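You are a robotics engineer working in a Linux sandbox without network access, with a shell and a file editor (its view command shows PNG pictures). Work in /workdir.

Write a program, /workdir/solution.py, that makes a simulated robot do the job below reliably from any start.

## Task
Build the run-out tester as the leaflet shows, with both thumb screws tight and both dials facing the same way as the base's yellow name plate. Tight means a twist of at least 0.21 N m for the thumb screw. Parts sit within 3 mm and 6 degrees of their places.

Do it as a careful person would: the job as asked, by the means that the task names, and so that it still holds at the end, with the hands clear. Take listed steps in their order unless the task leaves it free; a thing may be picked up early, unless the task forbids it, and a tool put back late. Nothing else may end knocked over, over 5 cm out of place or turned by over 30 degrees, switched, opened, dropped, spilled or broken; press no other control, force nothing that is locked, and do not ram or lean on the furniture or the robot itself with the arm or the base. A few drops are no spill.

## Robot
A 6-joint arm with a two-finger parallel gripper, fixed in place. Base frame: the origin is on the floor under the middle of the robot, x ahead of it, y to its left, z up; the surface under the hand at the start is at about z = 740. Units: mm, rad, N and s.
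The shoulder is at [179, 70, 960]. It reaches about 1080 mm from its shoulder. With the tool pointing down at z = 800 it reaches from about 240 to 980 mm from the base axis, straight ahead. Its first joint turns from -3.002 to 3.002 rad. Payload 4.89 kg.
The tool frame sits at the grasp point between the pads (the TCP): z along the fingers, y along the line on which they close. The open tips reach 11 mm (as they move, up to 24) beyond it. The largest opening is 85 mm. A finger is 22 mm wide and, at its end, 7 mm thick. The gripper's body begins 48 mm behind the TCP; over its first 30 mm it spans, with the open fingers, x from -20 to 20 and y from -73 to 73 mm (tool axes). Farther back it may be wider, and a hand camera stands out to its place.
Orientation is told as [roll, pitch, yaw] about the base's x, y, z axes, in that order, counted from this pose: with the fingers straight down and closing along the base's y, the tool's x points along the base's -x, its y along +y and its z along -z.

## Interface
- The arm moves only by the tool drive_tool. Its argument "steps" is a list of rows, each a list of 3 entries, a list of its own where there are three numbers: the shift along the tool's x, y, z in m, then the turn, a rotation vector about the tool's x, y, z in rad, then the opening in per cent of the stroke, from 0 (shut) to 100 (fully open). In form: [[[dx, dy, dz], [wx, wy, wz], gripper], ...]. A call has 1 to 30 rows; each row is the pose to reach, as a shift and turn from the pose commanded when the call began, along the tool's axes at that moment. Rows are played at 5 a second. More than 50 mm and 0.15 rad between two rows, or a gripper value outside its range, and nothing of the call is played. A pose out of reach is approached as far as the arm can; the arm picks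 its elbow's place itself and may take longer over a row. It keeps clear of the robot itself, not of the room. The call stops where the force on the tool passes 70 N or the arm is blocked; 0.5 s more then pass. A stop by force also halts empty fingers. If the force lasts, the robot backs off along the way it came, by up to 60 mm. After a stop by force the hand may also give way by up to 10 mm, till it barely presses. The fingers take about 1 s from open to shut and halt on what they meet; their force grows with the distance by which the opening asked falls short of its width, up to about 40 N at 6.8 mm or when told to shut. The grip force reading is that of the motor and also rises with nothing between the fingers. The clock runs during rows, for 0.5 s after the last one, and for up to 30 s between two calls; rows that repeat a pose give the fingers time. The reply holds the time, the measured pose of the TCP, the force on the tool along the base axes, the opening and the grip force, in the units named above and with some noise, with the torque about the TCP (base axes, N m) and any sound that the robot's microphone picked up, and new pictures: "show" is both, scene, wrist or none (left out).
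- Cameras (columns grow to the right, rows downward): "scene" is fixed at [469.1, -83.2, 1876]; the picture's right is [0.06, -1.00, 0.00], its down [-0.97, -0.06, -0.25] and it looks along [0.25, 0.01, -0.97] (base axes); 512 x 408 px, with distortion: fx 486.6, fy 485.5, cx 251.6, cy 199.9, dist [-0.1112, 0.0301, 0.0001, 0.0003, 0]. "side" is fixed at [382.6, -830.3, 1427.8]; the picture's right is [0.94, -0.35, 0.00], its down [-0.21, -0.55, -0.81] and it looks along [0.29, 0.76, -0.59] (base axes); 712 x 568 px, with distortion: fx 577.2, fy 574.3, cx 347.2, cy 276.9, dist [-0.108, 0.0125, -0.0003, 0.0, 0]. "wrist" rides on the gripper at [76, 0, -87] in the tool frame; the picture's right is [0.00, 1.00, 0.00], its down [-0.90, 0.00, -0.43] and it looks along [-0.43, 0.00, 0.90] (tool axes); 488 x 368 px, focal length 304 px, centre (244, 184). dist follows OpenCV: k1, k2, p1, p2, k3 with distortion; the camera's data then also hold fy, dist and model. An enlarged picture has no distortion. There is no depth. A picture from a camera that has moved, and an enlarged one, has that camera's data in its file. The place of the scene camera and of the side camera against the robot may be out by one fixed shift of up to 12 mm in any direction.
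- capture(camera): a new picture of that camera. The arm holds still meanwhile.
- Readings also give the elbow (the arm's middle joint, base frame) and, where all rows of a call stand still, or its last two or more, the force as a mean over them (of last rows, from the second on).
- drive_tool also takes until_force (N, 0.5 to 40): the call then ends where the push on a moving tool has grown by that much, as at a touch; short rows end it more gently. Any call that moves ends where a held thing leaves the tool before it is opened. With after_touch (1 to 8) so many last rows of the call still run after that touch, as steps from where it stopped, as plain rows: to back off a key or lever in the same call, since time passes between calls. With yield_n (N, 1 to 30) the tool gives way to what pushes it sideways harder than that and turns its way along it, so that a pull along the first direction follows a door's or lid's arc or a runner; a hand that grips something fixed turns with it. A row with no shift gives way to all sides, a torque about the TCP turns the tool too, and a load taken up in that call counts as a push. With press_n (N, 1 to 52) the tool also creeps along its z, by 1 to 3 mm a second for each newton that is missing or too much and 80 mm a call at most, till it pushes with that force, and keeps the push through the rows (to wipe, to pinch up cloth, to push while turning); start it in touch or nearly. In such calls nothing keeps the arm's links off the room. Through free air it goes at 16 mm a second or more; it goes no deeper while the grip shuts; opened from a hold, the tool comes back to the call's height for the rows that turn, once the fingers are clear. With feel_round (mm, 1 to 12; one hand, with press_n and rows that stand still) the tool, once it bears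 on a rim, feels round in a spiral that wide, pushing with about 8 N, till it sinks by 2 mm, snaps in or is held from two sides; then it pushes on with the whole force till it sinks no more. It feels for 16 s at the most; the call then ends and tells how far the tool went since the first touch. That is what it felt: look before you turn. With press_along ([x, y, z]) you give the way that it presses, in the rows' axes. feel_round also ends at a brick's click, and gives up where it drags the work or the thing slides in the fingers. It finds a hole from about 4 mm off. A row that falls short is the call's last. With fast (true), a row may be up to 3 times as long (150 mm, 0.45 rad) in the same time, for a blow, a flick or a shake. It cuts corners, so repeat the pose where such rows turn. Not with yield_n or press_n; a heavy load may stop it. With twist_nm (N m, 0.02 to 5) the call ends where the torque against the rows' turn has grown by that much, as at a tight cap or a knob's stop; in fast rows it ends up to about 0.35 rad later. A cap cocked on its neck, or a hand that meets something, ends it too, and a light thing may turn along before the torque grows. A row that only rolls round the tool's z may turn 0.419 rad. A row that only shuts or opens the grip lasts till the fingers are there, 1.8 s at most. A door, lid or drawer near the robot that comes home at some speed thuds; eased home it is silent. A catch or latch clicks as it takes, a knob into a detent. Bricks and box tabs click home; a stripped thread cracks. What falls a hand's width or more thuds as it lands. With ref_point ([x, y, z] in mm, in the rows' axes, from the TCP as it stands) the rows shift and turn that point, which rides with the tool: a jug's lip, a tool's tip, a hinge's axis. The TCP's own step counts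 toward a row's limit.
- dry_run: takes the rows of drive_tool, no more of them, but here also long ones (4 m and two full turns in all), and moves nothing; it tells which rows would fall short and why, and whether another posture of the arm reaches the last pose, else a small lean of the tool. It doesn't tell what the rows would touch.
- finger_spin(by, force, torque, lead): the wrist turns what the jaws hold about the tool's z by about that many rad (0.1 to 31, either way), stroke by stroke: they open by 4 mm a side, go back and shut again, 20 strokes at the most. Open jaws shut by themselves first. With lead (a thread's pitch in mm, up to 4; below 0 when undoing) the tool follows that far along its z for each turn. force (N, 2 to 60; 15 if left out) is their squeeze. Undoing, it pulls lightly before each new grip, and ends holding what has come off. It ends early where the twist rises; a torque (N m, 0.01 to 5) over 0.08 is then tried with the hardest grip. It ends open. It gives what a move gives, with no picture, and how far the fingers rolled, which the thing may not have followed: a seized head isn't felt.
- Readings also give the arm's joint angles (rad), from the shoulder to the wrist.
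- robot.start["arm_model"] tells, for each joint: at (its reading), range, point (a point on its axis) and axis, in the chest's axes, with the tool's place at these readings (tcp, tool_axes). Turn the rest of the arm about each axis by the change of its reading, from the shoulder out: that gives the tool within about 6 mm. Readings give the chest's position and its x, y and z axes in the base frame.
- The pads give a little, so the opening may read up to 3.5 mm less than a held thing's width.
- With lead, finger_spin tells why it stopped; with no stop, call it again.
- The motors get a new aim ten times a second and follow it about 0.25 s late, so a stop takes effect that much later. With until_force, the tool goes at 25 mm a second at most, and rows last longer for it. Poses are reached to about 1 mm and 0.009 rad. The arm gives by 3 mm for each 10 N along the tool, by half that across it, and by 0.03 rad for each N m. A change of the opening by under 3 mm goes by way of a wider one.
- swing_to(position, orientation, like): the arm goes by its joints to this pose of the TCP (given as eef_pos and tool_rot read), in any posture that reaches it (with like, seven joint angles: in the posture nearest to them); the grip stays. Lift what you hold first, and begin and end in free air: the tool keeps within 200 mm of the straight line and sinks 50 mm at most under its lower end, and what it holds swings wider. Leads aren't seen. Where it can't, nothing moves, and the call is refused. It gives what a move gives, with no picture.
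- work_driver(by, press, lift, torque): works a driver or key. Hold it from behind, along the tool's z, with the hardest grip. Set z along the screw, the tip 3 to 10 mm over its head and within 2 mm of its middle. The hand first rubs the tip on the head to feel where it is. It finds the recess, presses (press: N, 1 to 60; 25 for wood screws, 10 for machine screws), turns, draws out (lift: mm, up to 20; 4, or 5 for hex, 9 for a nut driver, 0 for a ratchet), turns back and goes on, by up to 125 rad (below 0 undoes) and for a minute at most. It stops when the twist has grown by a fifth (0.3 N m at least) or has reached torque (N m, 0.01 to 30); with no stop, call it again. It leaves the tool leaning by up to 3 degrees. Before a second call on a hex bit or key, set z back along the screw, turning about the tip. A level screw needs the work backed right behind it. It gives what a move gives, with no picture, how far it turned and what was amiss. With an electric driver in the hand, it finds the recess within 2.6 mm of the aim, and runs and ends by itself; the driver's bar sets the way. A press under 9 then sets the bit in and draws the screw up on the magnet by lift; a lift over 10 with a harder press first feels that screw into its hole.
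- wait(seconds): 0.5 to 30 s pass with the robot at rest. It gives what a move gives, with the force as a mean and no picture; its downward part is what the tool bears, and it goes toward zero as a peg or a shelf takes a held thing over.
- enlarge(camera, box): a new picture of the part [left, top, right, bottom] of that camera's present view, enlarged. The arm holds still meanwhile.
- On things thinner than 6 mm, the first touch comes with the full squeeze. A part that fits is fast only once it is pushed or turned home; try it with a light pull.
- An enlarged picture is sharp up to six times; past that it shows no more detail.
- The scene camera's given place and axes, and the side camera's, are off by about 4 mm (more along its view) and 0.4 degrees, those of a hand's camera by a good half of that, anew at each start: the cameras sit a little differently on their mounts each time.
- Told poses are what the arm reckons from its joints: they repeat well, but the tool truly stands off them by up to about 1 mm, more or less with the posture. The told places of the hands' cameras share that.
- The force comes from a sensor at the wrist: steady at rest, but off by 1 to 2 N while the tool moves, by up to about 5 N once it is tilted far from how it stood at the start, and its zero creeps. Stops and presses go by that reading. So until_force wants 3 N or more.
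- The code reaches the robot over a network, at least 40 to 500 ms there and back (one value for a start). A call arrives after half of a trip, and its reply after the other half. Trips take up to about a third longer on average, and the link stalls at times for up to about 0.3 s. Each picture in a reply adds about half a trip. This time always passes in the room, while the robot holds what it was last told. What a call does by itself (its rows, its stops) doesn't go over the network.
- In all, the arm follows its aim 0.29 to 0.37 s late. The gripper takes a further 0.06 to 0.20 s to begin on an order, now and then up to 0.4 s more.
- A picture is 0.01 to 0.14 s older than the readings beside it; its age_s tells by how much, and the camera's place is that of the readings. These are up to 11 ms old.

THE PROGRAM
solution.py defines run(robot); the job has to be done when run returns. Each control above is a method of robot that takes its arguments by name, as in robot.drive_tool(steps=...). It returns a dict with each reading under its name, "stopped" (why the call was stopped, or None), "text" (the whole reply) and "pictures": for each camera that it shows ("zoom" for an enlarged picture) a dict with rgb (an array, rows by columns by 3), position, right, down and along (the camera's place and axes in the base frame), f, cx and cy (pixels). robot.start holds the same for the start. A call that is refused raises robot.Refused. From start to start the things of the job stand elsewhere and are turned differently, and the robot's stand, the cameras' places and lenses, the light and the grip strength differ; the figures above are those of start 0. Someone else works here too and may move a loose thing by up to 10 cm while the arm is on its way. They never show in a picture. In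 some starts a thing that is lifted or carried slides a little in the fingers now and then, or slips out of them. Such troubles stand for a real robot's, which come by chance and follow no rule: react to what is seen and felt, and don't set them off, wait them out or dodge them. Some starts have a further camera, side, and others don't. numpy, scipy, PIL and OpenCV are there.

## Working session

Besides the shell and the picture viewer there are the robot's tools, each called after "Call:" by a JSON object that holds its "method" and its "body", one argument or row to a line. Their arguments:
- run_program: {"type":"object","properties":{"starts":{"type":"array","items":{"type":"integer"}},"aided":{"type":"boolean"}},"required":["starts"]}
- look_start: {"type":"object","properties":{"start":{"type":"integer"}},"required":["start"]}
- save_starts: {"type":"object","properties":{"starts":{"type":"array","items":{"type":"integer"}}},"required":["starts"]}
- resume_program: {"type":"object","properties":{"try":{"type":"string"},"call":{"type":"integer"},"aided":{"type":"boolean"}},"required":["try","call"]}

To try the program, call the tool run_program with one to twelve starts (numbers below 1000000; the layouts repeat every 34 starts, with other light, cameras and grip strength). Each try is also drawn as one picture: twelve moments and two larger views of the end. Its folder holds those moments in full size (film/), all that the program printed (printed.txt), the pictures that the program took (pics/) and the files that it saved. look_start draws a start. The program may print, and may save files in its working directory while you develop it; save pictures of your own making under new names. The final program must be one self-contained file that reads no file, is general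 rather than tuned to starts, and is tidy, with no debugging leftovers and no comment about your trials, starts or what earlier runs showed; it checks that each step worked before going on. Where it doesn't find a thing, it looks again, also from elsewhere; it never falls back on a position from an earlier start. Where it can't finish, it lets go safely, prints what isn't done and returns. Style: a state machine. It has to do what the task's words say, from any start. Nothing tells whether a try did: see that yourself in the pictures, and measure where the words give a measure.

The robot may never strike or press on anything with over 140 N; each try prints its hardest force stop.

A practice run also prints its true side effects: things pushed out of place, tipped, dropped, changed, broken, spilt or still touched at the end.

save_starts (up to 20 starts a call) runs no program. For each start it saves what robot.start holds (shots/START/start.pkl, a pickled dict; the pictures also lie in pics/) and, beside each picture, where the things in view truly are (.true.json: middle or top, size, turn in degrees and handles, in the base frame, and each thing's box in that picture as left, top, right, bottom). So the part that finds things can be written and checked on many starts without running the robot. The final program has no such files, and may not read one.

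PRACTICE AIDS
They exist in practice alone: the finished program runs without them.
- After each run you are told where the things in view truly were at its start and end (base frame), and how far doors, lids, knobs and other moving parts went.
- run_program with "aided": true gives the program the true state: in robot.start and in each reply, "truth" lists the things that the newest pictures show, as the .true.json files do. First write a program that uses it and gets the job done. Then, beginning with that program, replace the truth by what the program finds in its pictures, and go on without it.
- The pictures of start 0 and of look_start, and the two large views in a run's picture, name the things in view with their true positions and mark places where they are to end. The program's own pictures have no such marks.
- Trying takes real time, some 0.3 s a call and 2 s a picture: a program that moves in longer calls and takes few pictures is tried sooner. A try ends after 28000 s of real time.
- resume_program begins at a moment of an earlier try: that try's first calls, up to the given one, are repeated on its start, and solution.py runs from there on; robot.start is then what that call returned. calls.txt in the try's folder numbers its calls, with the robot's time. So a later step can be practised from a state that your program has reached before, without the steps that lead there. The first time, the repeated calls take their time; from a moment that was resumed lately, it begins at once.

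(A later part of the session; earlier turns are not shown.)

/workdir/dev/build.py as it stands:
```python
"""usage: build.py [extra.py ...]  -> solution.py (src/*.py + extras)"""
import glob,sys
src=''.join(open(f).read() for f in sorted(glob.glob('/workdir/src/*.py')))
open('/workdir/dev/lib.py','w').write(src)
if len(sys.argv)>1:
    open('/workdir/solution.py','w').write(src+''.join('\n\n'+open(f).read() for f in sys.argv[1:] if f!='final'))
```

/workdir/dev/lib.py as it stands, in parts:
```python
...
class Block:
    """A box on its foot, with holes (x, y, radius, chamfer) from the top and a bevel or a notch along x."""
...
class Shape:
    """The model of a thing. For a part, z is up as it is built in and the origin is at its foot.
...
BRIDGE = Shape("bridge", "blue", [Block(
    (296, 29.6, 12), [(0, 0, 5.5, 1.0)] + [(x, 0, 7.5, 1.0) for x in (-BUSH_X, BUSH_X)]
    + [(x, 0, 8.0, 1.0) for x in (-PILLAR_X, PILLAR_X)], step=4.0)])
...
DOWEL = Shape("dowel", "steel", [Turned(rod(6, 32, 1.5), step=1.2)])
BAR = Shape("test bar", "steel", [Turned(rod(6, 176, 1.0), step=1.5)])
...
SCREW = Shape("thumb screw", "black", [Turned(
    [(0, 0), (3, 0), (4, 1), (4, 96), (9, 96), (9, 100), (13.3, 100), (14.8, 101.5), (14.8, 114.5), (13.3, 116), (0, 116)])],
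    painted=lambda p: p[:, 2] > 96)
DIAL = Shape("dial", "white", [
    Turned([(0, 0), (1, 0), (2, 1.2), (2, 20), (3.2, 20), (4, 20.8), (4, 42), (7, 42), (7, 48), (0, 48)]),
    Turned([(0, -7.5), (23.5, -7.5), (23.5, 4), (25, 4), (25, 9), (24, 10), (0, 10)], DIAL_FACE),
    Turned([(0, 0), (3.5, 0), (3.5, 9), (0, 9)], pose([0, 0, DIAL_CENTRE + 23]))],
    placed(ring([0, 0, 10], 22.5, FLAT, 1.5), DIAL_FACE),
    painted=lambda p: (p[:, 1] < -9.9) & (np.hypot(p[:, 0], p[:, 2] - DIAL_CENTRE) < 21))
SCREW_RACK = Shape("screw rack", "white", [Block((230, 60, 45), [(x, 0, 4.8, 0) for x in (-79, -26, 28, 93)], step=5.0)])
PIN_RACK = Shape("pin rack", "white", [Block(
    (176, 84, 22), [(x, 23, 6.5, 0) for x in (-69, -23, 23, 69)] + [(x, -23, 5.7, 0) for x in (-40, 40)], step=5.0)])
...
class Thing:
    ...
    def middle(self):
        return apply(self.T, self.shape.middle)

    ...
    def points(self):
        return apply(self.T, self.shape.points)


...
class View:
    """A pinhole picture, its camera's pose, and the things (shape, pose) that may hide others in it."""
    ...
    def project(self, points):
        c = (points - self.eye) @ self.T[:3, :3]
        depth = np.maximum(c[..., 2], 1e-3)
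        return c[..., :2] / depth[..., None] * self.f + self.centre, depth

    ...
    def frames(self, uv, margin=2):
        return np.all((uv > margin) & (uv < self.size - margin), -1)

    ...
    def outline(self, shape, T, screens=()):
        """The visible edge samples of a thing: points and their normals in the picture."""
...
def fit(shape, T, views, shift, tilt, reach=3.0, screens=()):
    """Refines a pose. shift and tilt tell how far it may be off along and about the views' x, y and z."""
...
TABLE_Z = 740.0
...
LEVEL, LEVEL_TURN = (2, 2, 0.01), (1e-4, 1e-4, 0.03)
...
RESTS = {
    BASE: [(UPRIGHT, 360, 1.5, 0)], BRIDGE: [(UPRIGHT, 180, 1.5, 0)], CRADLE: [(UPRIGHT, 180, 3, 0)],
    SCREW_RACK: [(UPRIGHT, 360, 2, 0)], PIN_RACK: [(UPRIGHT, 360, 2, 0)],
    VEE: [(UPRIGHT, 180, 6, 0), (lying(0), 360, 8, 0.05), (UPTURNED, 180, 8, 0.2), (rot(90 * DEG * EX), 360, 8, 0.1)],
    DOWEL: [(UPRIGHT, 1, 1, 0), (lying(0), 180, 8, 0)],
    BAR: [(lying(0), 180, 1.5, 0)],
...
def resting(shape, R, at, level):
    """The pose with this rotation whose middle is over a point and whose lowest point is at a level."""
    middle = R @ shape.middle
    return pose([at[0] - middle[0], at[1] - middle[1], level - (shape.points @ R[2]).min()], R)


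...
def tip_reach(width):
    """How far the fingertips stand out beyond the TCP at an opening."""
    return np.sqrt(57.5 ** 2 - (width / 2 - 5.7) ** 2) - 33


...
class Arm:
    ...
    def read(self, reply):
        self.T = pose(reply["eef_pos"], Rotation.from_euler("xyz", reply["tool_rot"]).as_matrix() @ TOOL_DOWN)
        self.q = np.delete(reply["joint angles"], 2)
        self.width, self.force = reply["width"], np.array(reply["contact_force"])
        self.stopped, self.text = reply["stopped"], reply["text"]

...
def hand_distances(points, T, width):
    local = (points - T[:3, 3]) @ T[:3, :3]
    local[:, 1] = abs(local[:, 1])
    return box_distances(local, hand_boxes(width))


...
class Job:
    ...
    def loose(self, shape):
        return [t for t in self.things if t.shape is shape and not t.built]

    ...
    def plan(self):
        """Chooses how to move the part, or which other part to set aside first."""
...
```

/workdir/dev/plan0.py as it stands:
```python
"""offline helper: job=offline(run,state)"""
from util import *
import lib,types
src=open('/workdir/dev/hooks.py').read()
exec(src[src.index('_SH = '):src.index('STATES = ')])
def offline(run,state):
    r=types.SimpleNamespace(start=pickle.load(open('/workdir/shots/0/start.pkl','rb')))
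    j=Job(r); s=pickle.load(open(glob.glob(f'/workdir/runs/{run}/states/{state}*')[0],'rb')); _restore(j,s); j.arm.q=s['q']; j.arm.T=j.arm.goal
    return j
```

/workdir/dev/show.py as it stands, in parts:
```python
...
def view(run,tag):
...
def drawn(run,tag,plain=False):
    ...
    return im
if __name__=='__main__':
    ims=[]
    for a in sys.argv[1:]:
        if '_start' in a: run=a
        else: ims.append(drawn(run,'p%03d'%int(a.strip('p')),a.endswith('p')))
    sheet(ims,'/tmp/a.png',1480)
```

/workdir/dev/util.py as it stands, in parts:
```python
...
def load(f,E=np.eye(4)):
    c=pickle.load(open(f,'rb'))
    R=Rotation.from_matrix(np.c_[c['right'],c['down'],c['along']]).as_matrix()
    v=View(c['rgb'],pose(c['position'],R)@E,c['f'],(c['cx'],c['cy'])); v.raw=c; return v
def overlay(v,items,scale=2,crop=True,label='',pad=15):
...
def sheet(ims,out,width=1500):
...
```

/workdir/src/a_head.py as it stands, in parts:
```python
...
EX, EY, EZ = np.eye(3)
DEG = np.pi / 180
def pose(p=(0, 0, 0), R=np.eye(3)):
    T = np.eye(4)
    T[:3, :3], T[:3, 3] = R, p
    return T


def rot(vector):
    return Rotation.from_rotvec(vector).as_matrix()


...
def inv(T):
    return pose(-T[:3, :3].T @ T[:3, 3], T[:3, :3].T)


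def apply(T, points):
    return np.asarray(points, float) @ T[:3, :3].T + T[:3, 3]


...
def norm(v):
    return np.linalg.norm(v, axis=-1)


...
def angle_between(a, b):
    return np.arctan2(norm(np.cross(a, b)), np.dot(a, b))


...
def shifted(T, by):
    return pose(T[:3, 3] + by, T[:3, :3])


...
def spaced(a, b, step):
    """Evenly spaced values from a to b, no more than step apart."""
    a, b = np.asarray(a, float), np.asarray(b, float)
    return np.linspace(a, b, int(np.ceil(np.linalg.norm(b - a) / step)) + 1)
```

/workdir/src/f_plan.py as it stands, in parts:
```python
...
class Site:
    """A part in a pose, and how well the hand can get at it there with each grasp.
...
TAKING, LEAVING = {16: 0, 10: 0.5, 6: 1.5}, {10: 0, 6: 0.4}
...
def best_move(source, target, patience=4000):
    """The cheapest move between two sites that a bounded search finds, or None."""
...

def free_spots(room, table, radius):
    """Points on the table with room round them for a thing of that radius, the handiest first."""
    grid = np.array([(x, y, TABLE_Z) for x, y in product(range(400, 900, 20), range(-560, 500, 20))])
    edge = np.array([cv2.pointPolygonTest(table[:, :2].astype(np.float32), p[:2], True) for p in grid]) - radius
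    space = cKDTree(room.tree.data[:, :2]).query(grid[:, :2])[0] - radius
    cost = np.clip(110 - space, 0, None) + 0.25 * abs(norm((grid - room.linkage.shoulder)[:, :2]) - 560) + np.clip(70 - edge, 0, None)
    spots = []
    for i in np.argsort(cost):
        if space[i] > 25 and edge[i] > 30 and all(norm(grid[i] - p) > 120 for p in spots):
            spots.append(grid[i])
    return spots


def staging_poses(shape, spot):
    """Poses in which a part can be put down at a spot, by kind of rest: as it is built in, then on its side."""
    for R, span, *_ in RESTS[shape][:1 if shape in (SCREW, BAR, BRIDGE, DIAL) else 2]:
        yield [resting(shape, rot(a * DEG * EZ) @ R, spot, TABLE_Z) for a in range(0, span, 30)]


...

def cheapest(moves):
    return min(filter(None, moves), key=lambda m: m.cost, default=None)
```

```bash
cd /workdir && python3 - <<'E'
F='src/f_plan.py'
s=open(F).read(); a=s.index('def free_spots('); b=s.index('def cheapest(')
s=s[:a]+'''def staging_poses(room, table, shape, kind):
    """For each turn of a part in one kind of rest, its pose on the handiest spot with room round it."""
    grid = np.array([(x, y, TABLE_Z) for x, y in product(range(400, 900, 20), range(-560, 500, 20))])
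    far = abs(norm((grid - room.linkage.shoulder)[:, :2]) - 560)
    rim = np.vstack([spaced(a, b, 10) for a, b in zip(table, np.roll(table, 1, 0))])
    taken = cKDTree(np.vstack([room.tree.data, rim])[:, :2])
    inside = np.array([cv2.pointPolygonTest(table[:, :2].astype(np.float32), p[:2], False) > 0 for p in grid])
    R, span = RESTS[shape][kind][:2]
    for angle in range(0, span, 30):
        T = resting(shape, rot(angle * DEG * EZ) @ R, (0, 0), TABLE_Z)
        footprint = np.unique(np.rint(apply(T, shape.points)[:, :2] / 20), axis=0) * 20
        space = taken.query(grid[:, None, :2] + footprint)[0].min(1) * inside
        best = np.argmin(np.clip(120 - space, 0, None) + 0.25 * far + 1000 * (space < 40))
        if space[best] >= 40:
            yield shifted(T, grid[best] * [1, 1, 0])


def staging_move(source, target, table):
    """The cheapest move to a free spot from which the target, if there is one, can be reached. Its cost is that of both.

    Failing that, it is a move to a spot where the part is easier to handle.
    """
    room, shape, options = source.room, source.shape, []
    for kind in range(1 if shape in (SCREW, BAR, BRIDGE, DIAL) else 2):
        for T in staging_poses(room, table, shape, kind):
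            site = Site(room, shape, T, LEAVING)
            move = best_move(source, site, 300)
            if move and move.cost + 2 * kind < min((m.cost for m in options), default=np.inf) - 1.5:
                onward = target and best_move(site, target, 300)
                rest = onward.cost if onward else 15 + 3 * angle_between(T[:3, 2], EZ) if target else 0
                options.append(replace(move, aside=True, cost=move.cost + rest + 2 * kind + 1))
    return cheapest(options)


'''+s[b:]
open(F,'w').write(s)
E
python3 dev/build.py; cd dev; cat > s.py <<'E'
from plan0 import *
def rep(j,t):
    m=j.move; print('  ',j.part and j.part.shape.name,'%.1fs'%(time.time()-t), m and (round(m.cost,1),round(m.take.cost,1),m.aside,m.take.T[:3,3],m.take.T[:3,2],m.take.opening,m.target[:3,3],m.target[:3,2]))
for run,st,shape in (('009_start8','0052_look',DOWEL),('009_start5','0178_look',BAR)):
    j=offline(run,st); p=j.part=max(j.loose(shape),key=lambda t:t.middle[0])
    for k in range(6):
        t=time.time(); n=j.plan(); print(n.__name__); rep(j,t)
        if n.__name__=='pick':
            if not j.move.aside: break
            j.part.T=j.move.target; j.part=p; j.in_the_way=False
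        elif n.__name__=='survey': break
E
python3 s.py
```

```text
pick
   dowel 1.2s (np.float64(27.5), np.float64(1.4), True, array([1005.45,  131.92,  768.18]), array([ 0.26, -0.01, -0.97]), np.int64(28), array([526.14, 292.  , 746.  ]), array([0.87, 0.5 , 0.  ]))
pick
   dowel 2.2s (np.float64(9.6), np.float64(1.6), True, array([528.46, 293.34, 767.75]), array([ 0.43,  0.25, -0.87]), np.int64(28), array([540., 300., 740.]), array([0., 0., 1.]))
pick
   dowel 7.2s (np.float64(1.5), np.float64(0.0), False, array([540., 300., 784.]), array([ 0.,  0., -1.]), np.int64(28), array([776.08,  80.55, 753.  ]), array([0., 0., 1.]))
test bar: a bridge is in the way
look
   bridge 16.3s (np.float64(7.2), np.float64(4.7), False, array([ 833.35, -205.63,  766.49]), array([-0.,  0., -1.]), np.int64(18), array([699.98, -30.61, 797.44]), array([ 0.03, -1.  ,  0.  ]))
pick
   bridge 0.8s (np.float64(1.4), np.float64(0.3), True, array([ 869.85, -148.25,  766.78]), array([ 0., -0., -1.]), np.float64(45.6), array([560., 360., 740.]), array([0., 0., 1.]))
pick
   test bar 4.0s (np.float64(3.8), np.float64(0.6), False, array([ 835.55, -220.46,  766.49]), array([-0.,  0., -1.]), np.int64(28), array([699.98, -30.61, 797.44]), array([ 0.03, -1.  ,  0.  ]))
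```

```bash
cd /workdir && echo "" > /tmp/cfg.py && python3 dev/build.py dev/hooks.py /tmp/cfg.py && python3 -c "import ast;ast.parse(open('solution.py').read())" && python3 -m pyflakes dev/lib.py 2>&1 | head
```

```text
python3.13: No module named pyflakes
```

Call:
{"method": "run_program", "body": {
  "starts": [3,5,0,10],
  "aided": true
}}

```text
start 3: the program ran to its end; ended at 1224 s after 548 calls; force stops 0; side effects: rg screw is still touched; picture: runs/010_start3/film.png
truly, at the start (base frame, mm): tester base middle [695.0, 59.0, 753.0], turned -89.0 degrees; steel dowel middle [883.0, 342.0, 756.0], turned 27.0 degrees; steel dowel middle [832.0, 245.0, 756.0], turned 165.0 degrees; steel dowel middle [804.0, 260.0, 756.0], turned 134.0 degrees; steel dowel middle [716.0, 393.0, 756.0], turned 42.0 degrees; brass end stop middle [700.0, 486.0, 769.0], turned -55.0 degrees; vee block middle [548.0, 219.0, 757.0], turned -12.0 degrees; vee block middle [784.0, 190.0, 757.0], turned -170.0 degrees; test bar middle [501.0, -9.0, 746.0], turned 116.0 degrees; bridge pillar middle [764.0, -202.0, 776.0], turned -114.0 degrees; bridge pillar middle [598.0, 163.0, 776.0], turned -100.0 degrees; tester bridge middle [868.0, 65.0, 746.0], turned -90.0 degrees; clamp collar middle [815.0, -453.0, 746.0], turned -26.0 degrees; clamp collar middle [692.0, -288.0, 746.0], turned 149.0 degrees; brass stem bush middle [602.0, -433.0, 750.0], turned 94.0 degrees; brass stem bush middle [587.0, -376.0, 750.0], turned 146.0 degrees
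truly, at the end (base frame, mm): tester base middle [695.0, 59.0, 753.0], turned -89.0 degrees; steel dowel middle [716.0, -7.0, 769.0], turned 6.0 degrees; steel dowel middle [714.0, 125.0, 769.0], turned 166.0 degrees; steel dowel middle [676.0, -7.0, 769.0], turned 21.0 degrees; steel dowel middle [674.0, 125.0, 769.0], turned 23.0 degrees; brass end stop middle [695.0, 156.0, 782.0], turned 6.0 degrees; vee block middle [695.0, -7.0, 784.0], turned -89.0 degrees; vee block middle [694.0, 125.0, 784.0], turned -89.0 degrees; test bar middle [695.0, 58.0, 799.0], turned 90.0 degrees; bridge pillar middle [696.0, -74.0, 798.0], turned -102.0 degrees; bridge pillar middle [695.0, 191.0, 798.0], turned -51.0 degrees; tester bridge middle [696.0, 58.0, 833.0], turned -90.0 degrees; clamp collar middle [697.0, -74.0, 842.0], turned -75.0 degrees; clamp collar middle [695.0, 191.0, 842.0], turned -104.0 degrees; brass stem bush middle [602.0, -433.0, 750.0], turned 94.0 degrees; brass stem bush middle [587.0, -376.0, 750.0], turned 146.0 degrees
thumb screw: the base is not where it was
thumb screw: the base is not where it was
thumb screw: the base is not where it was
thumb screw: the base is not where it was
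thumb screw: the base is not where it was
thumb screw: the base is not where it was
thumb screw: the base is not where it was
thumb screw: the base is not where it was
thumb screw: the base is not where it was
thumb screw: the base is not where it was
thumb screw: the base is not where it was
Stopped: the base is not where it was.

start 5: the program ran to its end; ended at 1653 s after 779 calls; force stops 0; side effects: none; picture: runs/010_start5/film.png
truly, at the start (base frame, mm): tester base middle [703.0, -118.0, 753.0], turned -88.0 degrees; steel dowel middle [902.0, 124.0, 756.0], turned 32.0 degrees; steel dowel middle [780.0, 302.0, 756.0], turned -95.0 degrees; steel dowel middle [615.0, -60.0, 756.0], turned -75.0 degrees; steel dowel middle [634.0, 134.0, 756.0], turned -158.0 degrees; brass end stop middle [923.0, 203.0, 769.0], turned 19.0 degrees; vee block middle [459.0, 10.0, 757.0], turned -72.0 degrees; vee block middle [713.0, 290.0, 757.0], turned -170.0 degrees; test bar middle [831.0, -188.0, 746.0], turned -81.0 degrees; bridge pillar middle [569.0, -413.0, 776.0], turned -102.0 degrees; bridge pillar middle [740.0, -344.0, 776.0], turned -103.0 degrees; tester bridge middle [870.0, -149.0, 746.0], turned -89.0 degrees; clamp collar middle [658.0, -325.0, 747.0], turned -98.0 degrees; clamp collar middle [677.0, -574.0, 746.0], turned -129.0 degrees; brass stem bush middle [624.0, -540.0, 750.0], turned -71.0 degrees; brass stem bush middle [715.0, -454.0, 750.0], turned -89.0 degrees
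truly, at the end (base frame, mm): tester base middle [703.0, -118.0, 753.0], turned -88.0 degrees; steel dowel middle [725.0, -184.0, 769.0], turned 7.0 degrees; steel dowel middle [685.0, -185.0, 769.0], turned -132.0 degrees; steel dowel middle [720.0, -52.0, 769.0], turned -75.0 degrees; steel dowel middle [680.0, -53.0, 769.0], turned -176.0 degrees; brass end stop middle [700.0, -21.0, 782.0], turned -69.0 degrees; vee block middle [700.0, -52.0, 784.0], turned -88.0 degrees; vee block middle [705.0, -184.0, 784.0], turned 92.0 degrees; test bar middle [703.0, -115.0, 808.0], turned 92.0 degrees; bridge pillar middle [699.0, 13.0, 798.0], turned -94.0 degrees; bridge pillar middle [706.0, -250.0, 798.0], turned -92.0 degrees; tester bridge middle [703.0, -118.0, 833.0], turned -88.0 degrees; clamp collar middle [658.0, -325.0, 747.0], turned -98.0 degrees; clamp collar middle [698.0, 14.0, 842.0], turned -161.0 degrees; brass stem bush middle [624.0, -540.0, 750.0], turned -71.0 degrees; brass stem bush middle [715.0, -454.0, 750.0], turned -89.0 degrees
test bar: a bridge is in the way
collar: it is not where it was
collar: it was not found
collar: it is not where it was
collar: it was not found
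collar: it is not where it was
collar: it was not found
collar: it is not where it was
collar: it is not where it was
collar: it was not found
collar: it is not where it was
collar: a dial is in the way
Stopped: a dial is in the way.

start 0: the program ran to its end; ended at 1313 s after 539 calls; force stops 0; side effects: rg screw is still touched; picture: runs/010_start0/film.png
truly, at the start (base frame, mm): tester base middle [748.0, 15.0, 753.0], turned -90.0 degrees; steel dowel middle [776.0, 317.0, 756.0], turned -162.0 degrees; steel dowel middle [800.0, 194.0, 756.0], turned 164.0 degrees; steel dowel middle [940.0, 373.0, 756.0], turned 96.0 degrees; steel dowel middle [678.0, -19.0, 756.0], turned -100.0 degrees; brass end stop middle [664.0, 77.0, 769.0], turned -165.0 degrees; vee block middle [659.0, 274.0, 757.0], turned 157.0 degrees; vee block middle [728.0, 300.0, 757.0], turned -175.0 degrees; test bar middle [884.0, 96.0, 746.0], turned 79.0 degrees; bridge pillar middle [648.0, -104.0, 776.0], turned -114.0 degrees; bridge pillar middle [969.0, -278.0, 776.0], turned -151.0 degrees; tester bridge middle [918.0, 15.0, 746.0], turned -90.0 degrees; clamp collar middle [525.0, -189.0, 746.0], turned -108.0 degrees; clamp collar middle [598.0, -221.0, 746.0], turned 40.0 degrees; brass stem bush middle [720.0, -236.0, 750.0], turned -70.0 degrees; brass stem bush middle [993.0, -389.0, 750.0], turned -60.0 degrees
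truly, at the end (base frame, mm): tester base middle [748.0, 15.0, 753.0], turned -90.0 degrees; steel dowel middle [768.0, 81.0, 769.0], turned -171.0 degrees; steel dowel middle [728.0, -51.0, 769.0], turned 84.0 degrees; steel dowel middle [728.0, 81.0, 769.0], turned 86.0 degrees; steel dowel middle [768.0, -51.0, 769.0], turned -119.0 degrees; brass end stop middle [748.0, 112.0, 782.0], turned 115.0 degrees; vee block middle [749.0, 81.0, 784.0], turned 90.0 degrees; vee block middle [748.0, -51.0, 784.0], turned 90.0 degrees; test bar middle [749.0, 18.0, 808.0], turned -90.0 degrees; bridge pillar middle [749.0, 147.0, 798.0], turned -44.0 degrees; bridge pillar middle [747.0, -117.0, 798.0], turned -141.0 degrees; tester bridge middle [748.0, 15.0, 833.0], turned -90.0 degrees; clamp collar middle [748.0, -118.0, 842.0], turned -162.0 degrees; clamp collar middle [749.0, 147.0, 842.0], turned 168.0 degrees; brass stem bush middle [720.0, -236.0, 750.0], turned -70.0 degrees; brass stem bush middle [993.0, -389.0, 750.0], turned -60.0 degrees
vee block: the grip failed
vee block: it is not where it was
vee block: the fingers met something
test bar: there is no way to grip it
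test bar: a bridge is in the way
test bar: a test bar is in the way
test bar: a bridge is in the way
test bar: a test bar is in the way
test bar: a bridge is in the way
thumb screw: the base is not where it was
thumb screw: the base is not where it was
thumb screw: the base is not where it was
thumb screw: the base is not where it was
thumb screw: the base is not where it was
thumb screw: the base is not where it was
thumb screw: the base is not where it was
thumb screw: the base is not where it was
thumb screw: the base is not where it was
thumb screw: the base is not where it was
thumb screw: the base is not where it was
Stopped: the base is not where it was.

start 10: the program ran to its end; ended at 936 s after 403 calls; force stops 0; side effects: none; picture: runs/010_start10/film.png
truly, at the start (base frame, mm): tester base middle [760.0, 18.0, 753.0], turned -88.0 degrees; steel dowel middle [717.0, 426.0, 756.0], turned 29.0 degrees; steel dowel middle [912.0, 423.0, 756.0], turned 28.0 degrees; steel dowel middle [906.0, 316.0, 756.0], turned 21.0 degrees; steel dowel middle [755.0, 367.0, 756.0], turned 177.0 degrees; brass end stop middle [926.0, 73.0, 781.0], turned 69.0 degrees; vee block middle [655.0, 364.0, 757.0], turned -80.0 degrees; vee block middle [748.0, 311.0, 757.0], turned -23.0 degrees; test bar middle [570.0, 124.0, 746.0], turned 111.0 degrees; bridge pillar middle [717.0, -419.0, 776.0], turned -82.0 degrees; bridge pillar middle [597.0, -389.0, 776.0], turned -37.0 degrees; tester bridge middle [918.0, 10.0, 746.0], turned -86.0 degrees; clamp collar middle [1017.0, -311.0, 746.0], turned -9.0 degrees; clamp collar middle [497.0, -207.0, 746.0], turned -1.0 degrees; brass stem bush middle [602.0, 9.0, 750.0], turned -166.0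 degrees; brass stem bush middle [625.0, -62.0, 750.0], turned 38.0 degrees
truly, at the end (base frame, mm): tester base middle [760.0, 18.0, 753.0], turned -88.0 degrees; steel dowel middle [779.0, 84.0, 769.0], turned 1.0 degrees; steel dowel middle [738.0, 83.0, 769.0], turned 10.0 degrees; steel dowel middle [906.0, 316.0, 756.0], turned 21.0 degrees; steel dowel middle [782.0, -48.0, 769.0], turned 109.0 degrees; brass end stop middle [926.0, 73.0, 781.0], turned 69.0 degrees; vee block middle [655.0, 364.0, 757.0], turned -80.0 degrees; vee block middle [748.0, 311.0, 757.0], turned -23.0 degrees; test bar middle [570.0, 124.0, 746.0], turned 111.0 degrees; bridge pillar middle [717.0, -419.0, 776.0], turned -82.0 degrees; bridge pillar middle [597.0, -389.0, 776.0], turned -37.0 degrees; tester bridge middle [918.0, 10.0, 746.0], turned -86.0 degrees; clamp collar middle [1017.0, -311.0, 746.0], turned -9.0 degrees; clamp collar middle [497.0, -207.0, 746.0], turned -1.0 degrees; brass stem bush middle [602.0, 9.0, 750.0], turned -166.0 degrees; brass stem bush middle [625.0, -62.0, 750.0], turned 38.0 degrees
dowel: there is no way to grip it
dowel: there is no way to grip it
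dowel: it is not where it was
dowel: there is no way to grip it
dowel: there is no way to grip it
dowel: there is no way to grip it
dowel: there is no way to grip it
dowel: there is no way to grip it
dowel: there is no way to grip it
dowel: there is no way to grip it
dowel: there is no way to grip it
dowel: there is no way to grip it
dowel: there is no way to grip it
Stopped: there is no way to grip it.
```

```bash
cd /workdir && python3 dev/brief.py 010_start3 010_start0 | grep -v '^survey 13' | cut -c1-330 | sed -n '1,2p;7,32p'
```

```text
##### 010_start3
survey   #0 r0 c0.61
look 4:vee block vee block #111 r308 f0.60 l0.63 cost0.10 t0 p0.74(0.1,0.1) c0.61 hand0.72(0.1,0.2,0.5;-0.1) a0.65(0.2,0.2) INS z802.1 F(-0.1,0.6,-2.0) z802.1 F(-3.9,0.4,11.1) chk0.74 z783.1
look 5:vee block vee block #130 r354 f0.67 l0.72 cost0.06 t0 p0.70(-0.2,-0.3) c0.59 hand0.71(-0.5,0.2,0.4;-0.1) a0.68(-0.3,0.3) INS z802.1 F(0.4,0.5,-1.3) z801.9 F(-1.0,1.2,12.9) chk0.70 z782.9
look 6:end stop end stop #149 r410 f0.70 l0.65 cost0.10 t0 p0.67(-0.2,-0.0) c0.58 hand0.70(-0.5,0.1,0.9;0.1) a0.41(0.1,-0.1) INS z818.3 F(0.0,0.2,0.7) z818.3 F(-3.6,0.4,13.7) chk0.77 z782.4
look 7:test bar test bar #168 r451 f0.65 l0.55 cost2.26 t0 p0.46(1.1,1.3) c0.26 hand0.70(-0.0,0.2,0.9;-0.6) a0.32(0.3,-0.2) INS z820.6 F(-0.9,0.8,0.1) z820.5 F(-4.9,0.7,13.8) chk0.65 z792.0
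look 8:pillar pillar #187 r508 f0.69 l0.53 cost0.03 t0 p0.64(0.2,0.1) c0.61 hand0.68(0.2,0.3,0.0;0.0) a0.53(-0.0,0.0) INS z830.5 F(0.2,0.5,1.0) z830.4 F(-3.1,0.1,13.5) chk0.66 z799.1
look 9:pillar pillar #206 r559 f0.82 l0.68 cost0.00 t0 p0.61(0.3,0.2) c0.58 hand0.70(0.1,0.2,-0.8;0.3) a0.48(0.1,0.2) INS z829.6 F(0.2,0.9,0.5) z829.1 F(-2.3,1.9,14.4) chk0.69 z799.1
look 10:bridge bridge #225 r611 f0.76 l0.72 cost0.22 t0 p0.64(0.2,0.0) c0.32 hand0.61(1.0,0.2,2.1;-0.1) a0.37(0.4,0.1) INS z856.9 F(0.3,0.6,-1.5) z856.7 F(-3.0,0.9,13.6) chk0.61 z834.7
look 11:collar collar #244 r677 f0.78 l0.61 cost2.58 t0 p0.73(-0.3,0.3) c0.57 hand0.76(0.1,0.2,0.3;-0.4) a0.53(-0.2,-0.5) INS z864.5 F(-0.2,1.3,1.3) z862.8 F(-1.5,-1.0,13.0) chk0.80 z842.7
look 12:collar collar #263 r749 f0.83 l0.65 cost2.56 t0 p0.75(0.0,0.3) c0.56 hand0.76(-0.0,0.2,0.1;-1.0) a0.70(0.1,-0.1) INS z864.4 F(1.0,-0.2,0.7) z863.9 F(-2.4,1.3,14.7) chk0.78 z842.4
look 13:thumb screw thumb screw #282 r803 f0.64 l0.52 cost6.73 t12 ASIDE p0.53(-0.4,-0.2) hand0.48(-1.2,0.2,1.3;1.9) PUT
look 13:thumb screw thumb screw #298 r839 f0.59 l0.53 cost1.51 t39 p0.54(-0.2,0.3) c0.00 !!the base is not where it was
##### 010_start0
survey   #0 r0 c0.58
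look 0:dowel dowel #26 r119 f0.80 l0.77 cost1.49 t0 p0.76(-0.0,0.9) c0.59 hand0.71(0.7,0.2,-0.8;0.1) a0.66(-0.1,0.3) INS z797.2 F(-0.4,0.6,0.1) z796.9 F(-4.3,0.6,14.7) chk0.74 z770.8
look 1:dowel dowel #45 r171 f0.69 l0.63 cost2.02 t15 p0.73(-0.3,0.5) c0.56 hand0.59(-0.3,0.0,-0.2;0.4) a0.71(0.3,0.2) INS z800.0 F(-0.3,0.3,0.2) z799.7 F(-1.2,0.4,14.5) chk0.68 z769.1
look 2:dowel dowel #64 r208 f0.78 l0.74 cost1.66 t0 p0.78(-0.0,0.5) c0.64 hand0.67(0.5,0.1,-0.7;-0.0) a0.62(0.3,0.0) INS z796.6 F(-0.1,0.1,0.1) z796.3 F(-4.4,1.2,16.5) chk0.78 z770.9
look 3:dowel dowel #83 r242 f0.78 l0.77 cost1.69 t0 p0.71(-0.4,0.5) c0.55 hand0.65(-0.1,0.0,-0.1;0.3) a0.59(0.4,-0.2) INS z796.4 F(-0.2,0.2,0.5) z796.2 F(-4.0,1.3,15.3) chk0.73 z771.2
look 4:vee block vee block #102 r279 l0.71 f0.68 l0.76 cost0.04 t0 p0.73(-0.5,0.5) c0.62 hand0.74(-0.1,0.2,-0.2;-0.2) a0.68(-0.1,0.3) INS z802.0 F(0.6,0.3,-2.8) z801.9 F(-3.5,0.5,10.5) chk0.72 z784.4
look 5:vee block vee block #121 r318 f0.68 l0.72 cost0.08 t0 p0.71(-0.5,0.5) !!the grip failed
look 5:vee block vee block #130 r331 !!it is not where it was
survey 5:vee block  #132 r335
look 5:vee block vee block #147 r383 f0.69 l0.70 cost3.18 t0 p0.67(-0.4,0.5) !!the fingers met something
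look 5:vee block vee block #155 r417 f0.66 l0.69 cost1.19 t0 p0.73(0.9,0.1) c0.54 hand0.77(0.2,0.2,-0.5;-0.1) a0.56(0.1,-0.5) INS z800.6 F(-0.2,0.4,-1.8) z800.1 F(-2.2,1.4,11.2) chk0.85 z784.5
look 6:end stop end stop #174 r469 f0.74 l0.65 cost0.09 t0 p0.64(0.2,0.5) c0.47 hand0.64(-0.2,0.1,0.2;0.7) a0.48(0.2,-0.1) INS z817.8 F(-0.1,0.2,-0.4) z817.7 F(-4.3,0.2,14.5) chk0.81 z784.1
look 7:test bar test bar #193 r513 f0.68 l0.46 l0.43 lean0.56 !!there is no way to grip it
survey 7:test bar  #197 r534
```

```bash
cd /workdir && python3 dev/brief.py 010_start5 | cut -c1-300 | sed -n '10,24p'; python3 dev/brief.py 010_start10 | cut -c1-250 | sed -n '3,12p'
```

```text
look 7:test bar test bar #169 r439 f0.74 l0.73 l0.71 lean0.71 !!a bridge is in the way cost7.48 t0
look 7:test bar bridge aside #173 r461 f0.75 l0.71 l0.58 lean0.61 cost1.80 t0 ASIDE p0.60(-0.3,-0.0) hand0.68(-0.4,0.0,1.7;0.1) PUT
look 7:test bar test bar #190 r507 f0.73 l0.77 l0.73 lean0.74 cost3.78 t0 p0.80(-0.3,0.9) c0.39 hand0.69(-0.1,0.2,2.4;-1.2) a0.39(-0.2,-0.3) INS z831.7 F(1.0,0.8,1.3) z831.5 F(-0.5,0.5,13.2) chk0.63 z798.8
look 8:pillar pillar #212 r570 f0.72 l0.69 cost0.02 t0 p0.61(0.1,1.2) c0.46 hand0.73(-0.3,0.0,1.6;0.2) a0.51(0.1,0.3) INS z830.0 F(0.5,0.6,0.4) z826.9 F(0.2,-0.2,12.0) chk0.74 z796.9
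look 9:pillar pillar #231 r622 f0.63 l0.59 l0.58 lean0.61 cost0.00 t0 p0.66(-0.4,-0.5) c0.60 hand0.67(-0.6,0.1,1.8;0.5) a0.53(-0.1,0.1) INS z829.8 F(1.7,0.2,0.3) z827.7 F(-1.0,1.2,12.6) chk0.67 z796.2
look 10:bridge bridge #252 r678 f0.71 l0.70 cost0.11 t0 p0.62(-0.8,-0.2) c0.30 hand0.65(-1.0,0.1,1.5;0.3) a0.35(-0.1,0.1) INS z853.0 F(1.4,0.6,-1.9) z852.9 F(-1.5,1.7,12.9) chk0.63 z831.7
look 11:collar collar #271 r739 f0.79 l0.62 cost2.56 t0 p0.75(-1.5,0.6) c0.45 hand0.78(-0.4,0.0,1.8;-0.0) a0.54(0.5,-1.1) INS z864.1 F(1.4,0.2,1.1) z862.6 F(-2.4,0.8,16.0) chk0.79 z839.9
look 12:collar collar #290 r790 !!it is not where it was
survey 12:collar  #292 r794
sweep 12:collar  #316 r828 !!it was not found
survey 12:collar  #366 r932
look 12:collar collar #391 r973 !!it is not where it was
survey 12:collar  #393 r986
sweep 12:collar  #417 r1024 !!it was not found
survey 12:collar  #470 r1142
look 0:dowel dowel #32 r138 l0.00 f0.77 l0.78 cost1.49 t0 p0.75(0.2,0.6) c0.58 hand0.67(0.2,-0.1,-0.5;0.1) a0.62(-0.1,0.3) INS z796.9 F(0.5,0.7,0.7) z796.6 F(-3.1,0.9,14.2) chk0.77 z771.5
look 1:dowel dowel #51 r191 l0.00 f0.72 l0.67 cost2.02 t15 p0.67(0.7,-0.2) c0.53 hand0.63(0.2,0.1,-0.7;0.4) a0.70(-0.3,0.4) INS z799.4 F(0.7,0.4,0.6) z799.2 F(-0.8,1.4,15.5) chk0.67 z770.5
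look 2:dowel dowel #70 r227 f0.68 l0.81 l0.67 lean0.84 !!there is no way to grip it
survey 2:dowel  #74 r241
look 2:dowel dowel #95 r292 f0.65 l0.74 l0.60 lean0.78 !!there is no way to grip it
survey 2:dowel  #100 r317
look 2:dowel dowel #121 r379 f0.73 l0.73 cost1.72 t0 p0.63(0.1,0.5) c0.60 hand0.69(-0.1,-0.2,0.1;0.5) a0.63(-0.1,0.3) INS z795.7 F(0.5,0.0,0.5) z795.5 F(-2.1,1.3,14.5) chk0.79 z771.7
look 3:dowel dowel #141 r437 !!it is not where it was
survey 3:dowel  #143 r441
look 3:dowel dowel #164 r490 f0.64 l0.74 l0.70 lean0.77 !!there is no way to grip it
```

```bash
cd /workdir/dev; cat >> show.py <<'E'
def world(run,tag,step=1):
    v=view(run,tag); im=(255*(np.clip(v.rgb,0,255)/255.)**0.7).astype(np.uint8)
    for t in v.things:
        T=v.d['tool']@v.d['in_hand'] if t is v.part and v.d['in_hand'] is not None else t.T
        p,_=v.outline(t.shape,T)
        for a,b in v.project(p[::step])[0]: cv2.circle(im,(int(a*8-4),int(b*8-4)),6,(255,0,0) if t is v.part else (0,255,0),-1,cv2.LINE_AA,3)
    cv2.putText(im,run[4:]+' '+tag,(3,14),0,.5,(255,255,0),1)
    return im
E
python3 - <<'E'
s=open('show.py').read(); a=s.index("if __name__"); b=s.index("def world(")
s=s[:a]+s[b:]+'''if __name__=='__main__':
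    ims=[]
    for a in sys.argv[1:]:
        if '_start' in a: run=a
        elif a.endswith('w'): ims.append(world(run,'p%03d'%int(a[:-1]),2))
        else: ims.append(drawn(run,'p%03d'%int(a.strip('p')),a.endswith('p')))
    sheet(ims,'/tmp/a.png',1480)
'''
open('show.py','w').write(s)
E
cat > ph.py <<'E'
"""ph.py run call_from call_to : photo tags with the state in which they were taken"""
import sys
st=''
for l in open(f'/workdir/runs/{sys.argv[1]}/log.txt'):
    w=l.split()
    if w and w[0]=='==': st=w[1]
    if w and w[0]=='photo' and int(sys.argv[2])<=int(w[2][1:])<=int(sys.argv[3]): print(w[1][1:].lstrip('0')+':'+st+w[2],end=' ')
print()
E
python3 ph.py 010_start10 70 76; python3 ph.py 010_start5 290 293; python3 ph.py 010_start3 282 312;  python3 ph.py 010_start0 121 200
```

```text
17:check#70 18:look#72 19:look#74 
75:check#290 76:look#292 
72:check#282 73:look#284 74:pick#287 75:aim#294 76:look#300 77:pick#302 78:carry#308 
32:check#121 33:look#123 34:pick#125 35:look#132 37:look#149 38:pick#152 39:look#157 40:pick#159 41:carry#165 42:aim#167 43:check#174 44:look#176 45:pick#178 46:carry#184 47:aim#186 48:check#193 49:look#195 50:look#197 
```

```bash
cd /workdir/dev; python3 show.py 010_start10 18 19 010_start5 76w 010_start3 75 78w 010_start0 38w 49 50 35w; grep -A8 'call 70 ' ../runs/010_start10/log.txt | grep -E 'find|lean'|cut -c1-200;  grep -A16 '^== look.*call 193 ' ../runs/010_start0/log.txt | grep -E 'find|lean'|cut -c1-200
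```

```text
   find dowel 0.68 [905.52 316.25 756.  ] z [-0.  0.  1.] next []
   find test bar 0.68 [883.9   96.03 746.  ] z [0.16 0.99 0.  ] next [('0.41', '-0.0'), ('0.40', '0.0')]
   leaning 0.56 moved [ 0.3  -1.76 -3.04] rot [-1.27  0.21 -2.19]
```

View /tmp/a.png

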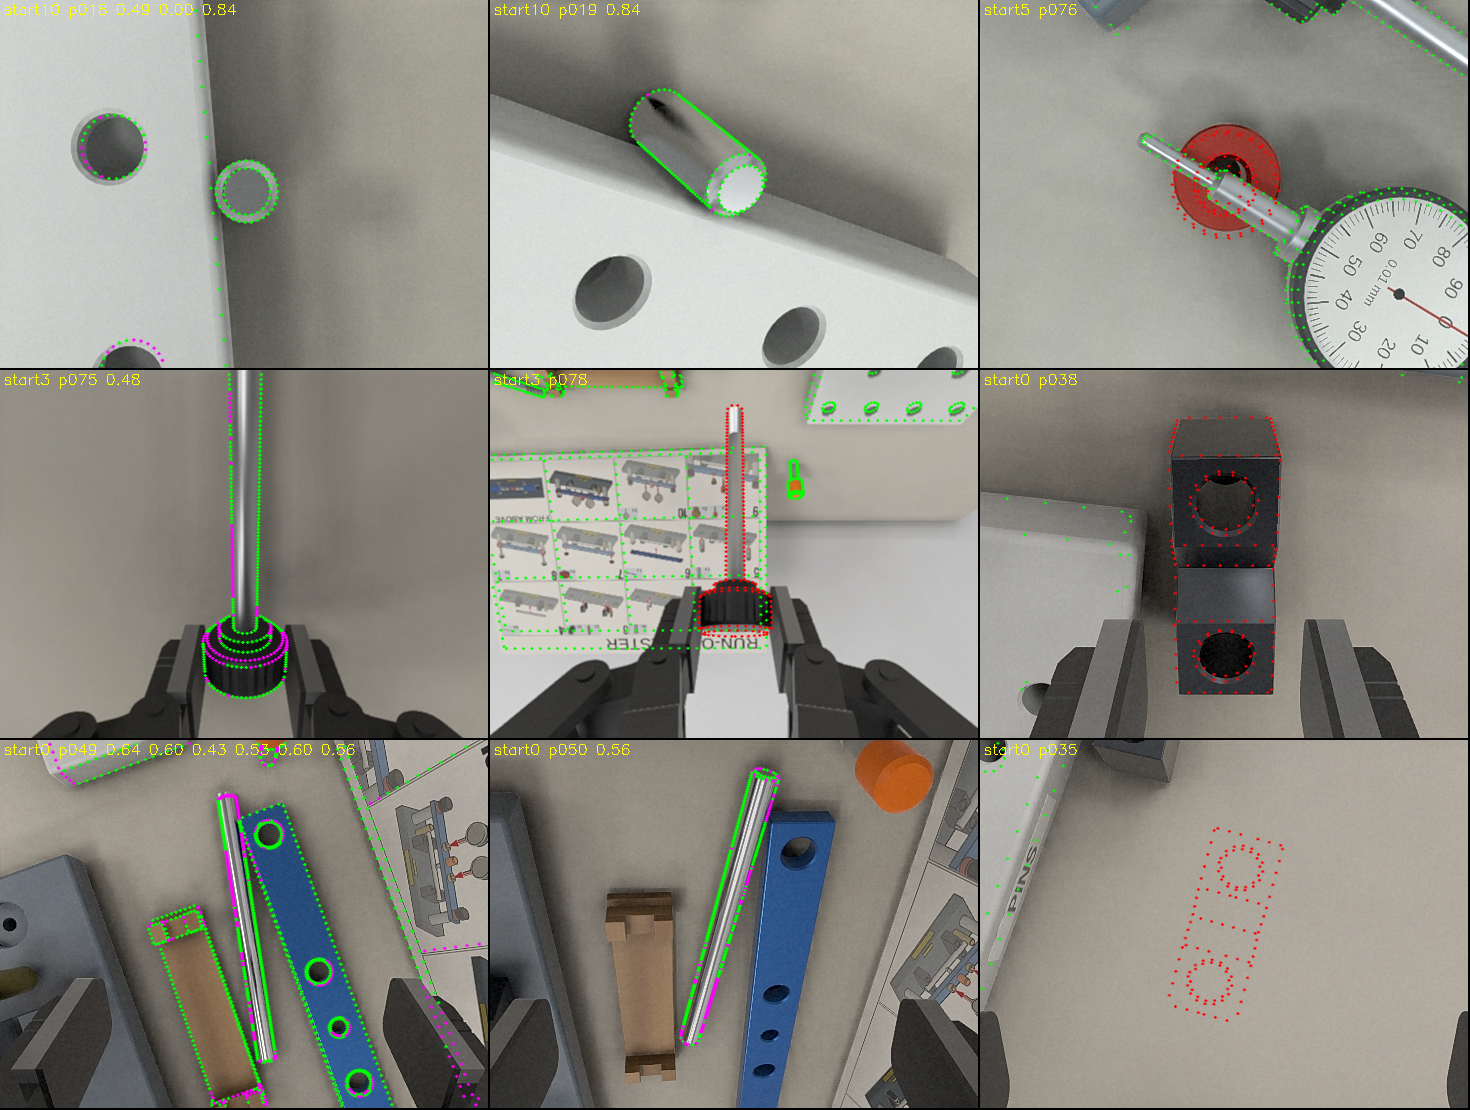

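```bash
cd /workdir/dev; grep -A16 '^== look.*call 147 ' ../runs/010_start0/log.txt | cut -c1-170 | tail -13; cat > s.py <<'E'
from show import *
v=view('010_start0','p038'); L=open('/workdir/runs/010_start0/log.txt').read().split('\n')
i=[k for k,l in enumerate(L) if 'fingers met' in l][0]; l=[x for x in L[i-4:i] if 'until' in x][0]; p=eval('['+l.split('[')[1].split(']')[0]+']')
T=pose(p,v.d['tool'][:3,:3])
for t in v.things:
    d=hand_distances(t.points,T,v.d['width'])
    if d.min()<15: print(t.shape.name,d.min(),apply(inv(T),t.points[d.argmin()]),t.points[d.argmin()])
print(v.d['width'],tip_reach(v.d['width']))
# pin rack dimensions
vs=[view('010_start0',t) for t in('p037','p038','p039','p040')]; vs2=[view('010_start10',t) for t in ('p018','p019')]
for views in (vs,vs2):
  T0=[t for t in views[0].things if t.shape is PIN_RACK][0].T
  for h in (20,22,24,26):
    S=Shape('r','white',[Block((176,84,h),[(x,23,6.5,1) for x in (-69,-23,23,69)]+[(x,-23,5.7,1) for x in (-40,40)],bevel=1.5,step=2.)],spacing=8.)
    f=fit(S,T0,views,(2,2,.01),LEVEL_TURN,3.); print(h,round(f.score,2),f.T[:3,3]-T0[:3,3],end='; ')
  print()
E
python3 s.py
```

```text
   fit nb cradle score 0.00 n 0 moved [0. 0. 0.] rot [0. 0. 0.] at [842.35  51.76 749.  ]
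   fit nb test bar score 0.00 n 0 moved [0. 0. 0.] rot [0. 0. 0.] at [883.91  97.51 746.  ]
   find vee block 0.69 [782.92 226.53 757.  ] z [-0.  0.  1.] next [('0.57', '-1.0')]
   fit look vee block score 0.70 n 244 moved [-0. -0.  0.] rot [-0.   -0.    0.01] at [782.92 226.53 757.  ]
== plan 5:vee block vee block  call 149 real 403
   move cost 3.18 w 24 open 30 take 3.17 tilt 0 G [ 0.    0.   -1.    0.    0.   35.15] 
== pick 5:vee block vee block  call 149 real 407
   #150 drive 23  t389 [785.8, 224.5, 831.8] F [0.4, 0.2, -0.4] w 29.60  
   #151 drive 5  t391 [783.3, 226.1, 829.5] F [0.0, 0.1, -0.3] w 29.60  
   photo p038 #152 f 684
   fit pick vee block score 0.67 n 290 moved [-0.41  0.52  0.01] rot [0.   0.   0.17] at [782.52 227.05 757.01]
   #153 drive 1  t392 [782.1, 227.2, 810.1] F [0.6, 0.2, -0.3] w 29.60  
   #154 drive 10 {'until_force': 6} t395 [782.2, 226.4, 790.6] F [-1.2, -0.1, 1.3] w 29.60 stopped in row 8: TOUCH 
pin rack 6.318955299933497 [  4.48 -26.31  28.66] [808.92 225.11 762.  ]
vee block 2.080357451961582 [ 10.23 -12.72  16.65] [796.11 217.76 774.  ]
29.6 23.775346762481334
20 0.26 [-4.25 -3.15  0.  ]; 22 0.27 [-3.96 -3.1   0.  ]; 24 0.31 [-4.08 -3.16 -0.  ]; 26 0.3 [-4.13 -2.99 -0.  ]; 
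20 0.36 [-2.68 -2.46  0.  ]; 22 0.39 [-2.56 -2.6  -0.  ]; 24 0.34 [-2.46 -3.15 -0.  ]; 26 0.42 [-2.54 -3.68  0.  ]; 
```

```bash
cd /workdir/dev; cat > dims.py <<'E'
from show import *
def groups(shape,runs,least=0.3,most=7,built=None):
    out=[]
    for run in runs:
        c=[]
        for f in sorted(glob.glob(f'/workdir/runs/{run}/views/*.pkl'))[7:]:
            d=pickle.load(open(f,'rb'))
            if d.get('scene'): continue
            w=View(np.zeros((368,488,3),np.uint8),d['T'],d['f'],d['centre'])
            for n,T,b,_ in d['things']:
                if n==shape.name:
                    uv,dep=w.project(apply(T,shape.points)); s=(w.frames(uv)&(dep>10)).mean()
                    if s>least: c.append((s*d['f']/dep.mean(),os.path.basename(f)[:-4],T))
        c.sort(key=lambda x:-x[0]); c=c[:most]
        if len(c)>1:
            vs=[view(run,t) for _,t,_ in c]
            for v in vs: v.screens+=[(t.shape,t.T if t is not v.part or v.d['in_hand'] is None else v.d['tool']@v.d['in_hand']) for t in v.things if t.shape is not shape]
            out.append([vs,c[0][2]])
    return out
def tune(mk,p,G,steps=(2,1,.5),free=None):
    p=np.array(p,float)
    def ev(p,reach=1.5):
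        S=mk(p); fs=[fit(S,T,vs,(3,3,.01),LEVEL_TURN,reach) for vs,T in G]; return np.mean([f.score for f in fs]),fs
    best,fs=ev(p,5.)
    for g,f in zip(G,fs): g[1]=f.T
    for step in steps:
        for i in free or range(len(p)):
            for s in (1,-1):
                while True:
                    q=p.copy(); q[i]+=s*step; sc,fs=ev(q,max(1.5,1.5*step))
                    if sc>best+.002:
                        p,best=q,sc
                        for g,f in zip(G,fs): g[1]=f.T
                    else: break
        print(p,round(best,3),flush=True)
    return p
E
cat > s.py <<'E'
from dims import *
runs=['010_start0','010_start10','010_start3']
mk=lambda p:Shape('r','white',[Block(p[:3],[(x*p[3],p[4],p[5],1) for x in (-1.5,-.5,.5,1.5)]+[(x*p[6],-p[7],p[8],1) for x in (-1,1)],bevel=p[9],step=5.)],spacing=12.)
G=groups(PIN_RACK,runs,.5,4); print([len(g[0]) for g in G])
p=tune(mk,[180,86,26,46,23,6.5,40,23,5.7,2],G)
ims=[overlay(v,[(mk(p),T)],1) for vs,T in G for v in vs[:2]]
mk2=lambda p:Shape('r','white',[Block(p[:3],[(x,p[9],p[7],1) for x in p[3:7]],bevel=p[8],step=5.)],spacing=12.)
G=groups(SCREW_RACK,['010_start0','010_start5','010_start3'],.4,4); print([len(g[0]) for g in G])
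p=tune(mk2,[230,60,45,-79,-26,28,93,4.8,2,0],G)
ims+=[overlay(v,[(mk2(p),T)],1) for vs,T in G for v in vs[:2]]
sheet(ims,'/tmp/a.png')
E
time python3 s.py
```

```text
[2, 4]
[184.   88.   26.   46.   23.    6.5  40.   23.    5.7   2. ] 0.313
[184.   88.   27.   46.   24.    6.5  40.   23.    4.7   2. ] 0.327
[183.5  88.5  27.   46.   24.    6.   40.5  23.    4.7   2. ] 0.347
[4, 4, 2]
[230.   64.   45.  -77.  -26.   28.   93.    2.8   2.    0. ] 0.221
[231.   65.   45.  -75.  -26.   28.   92.    2.8   2.    0. ] 0.236
[231.   65.   45.  -75.  -26.   28.   92.    2.8   2.    0. ] 0.236
real	0m45.553s
user	0m45.597s
sys	0m0.106s
```

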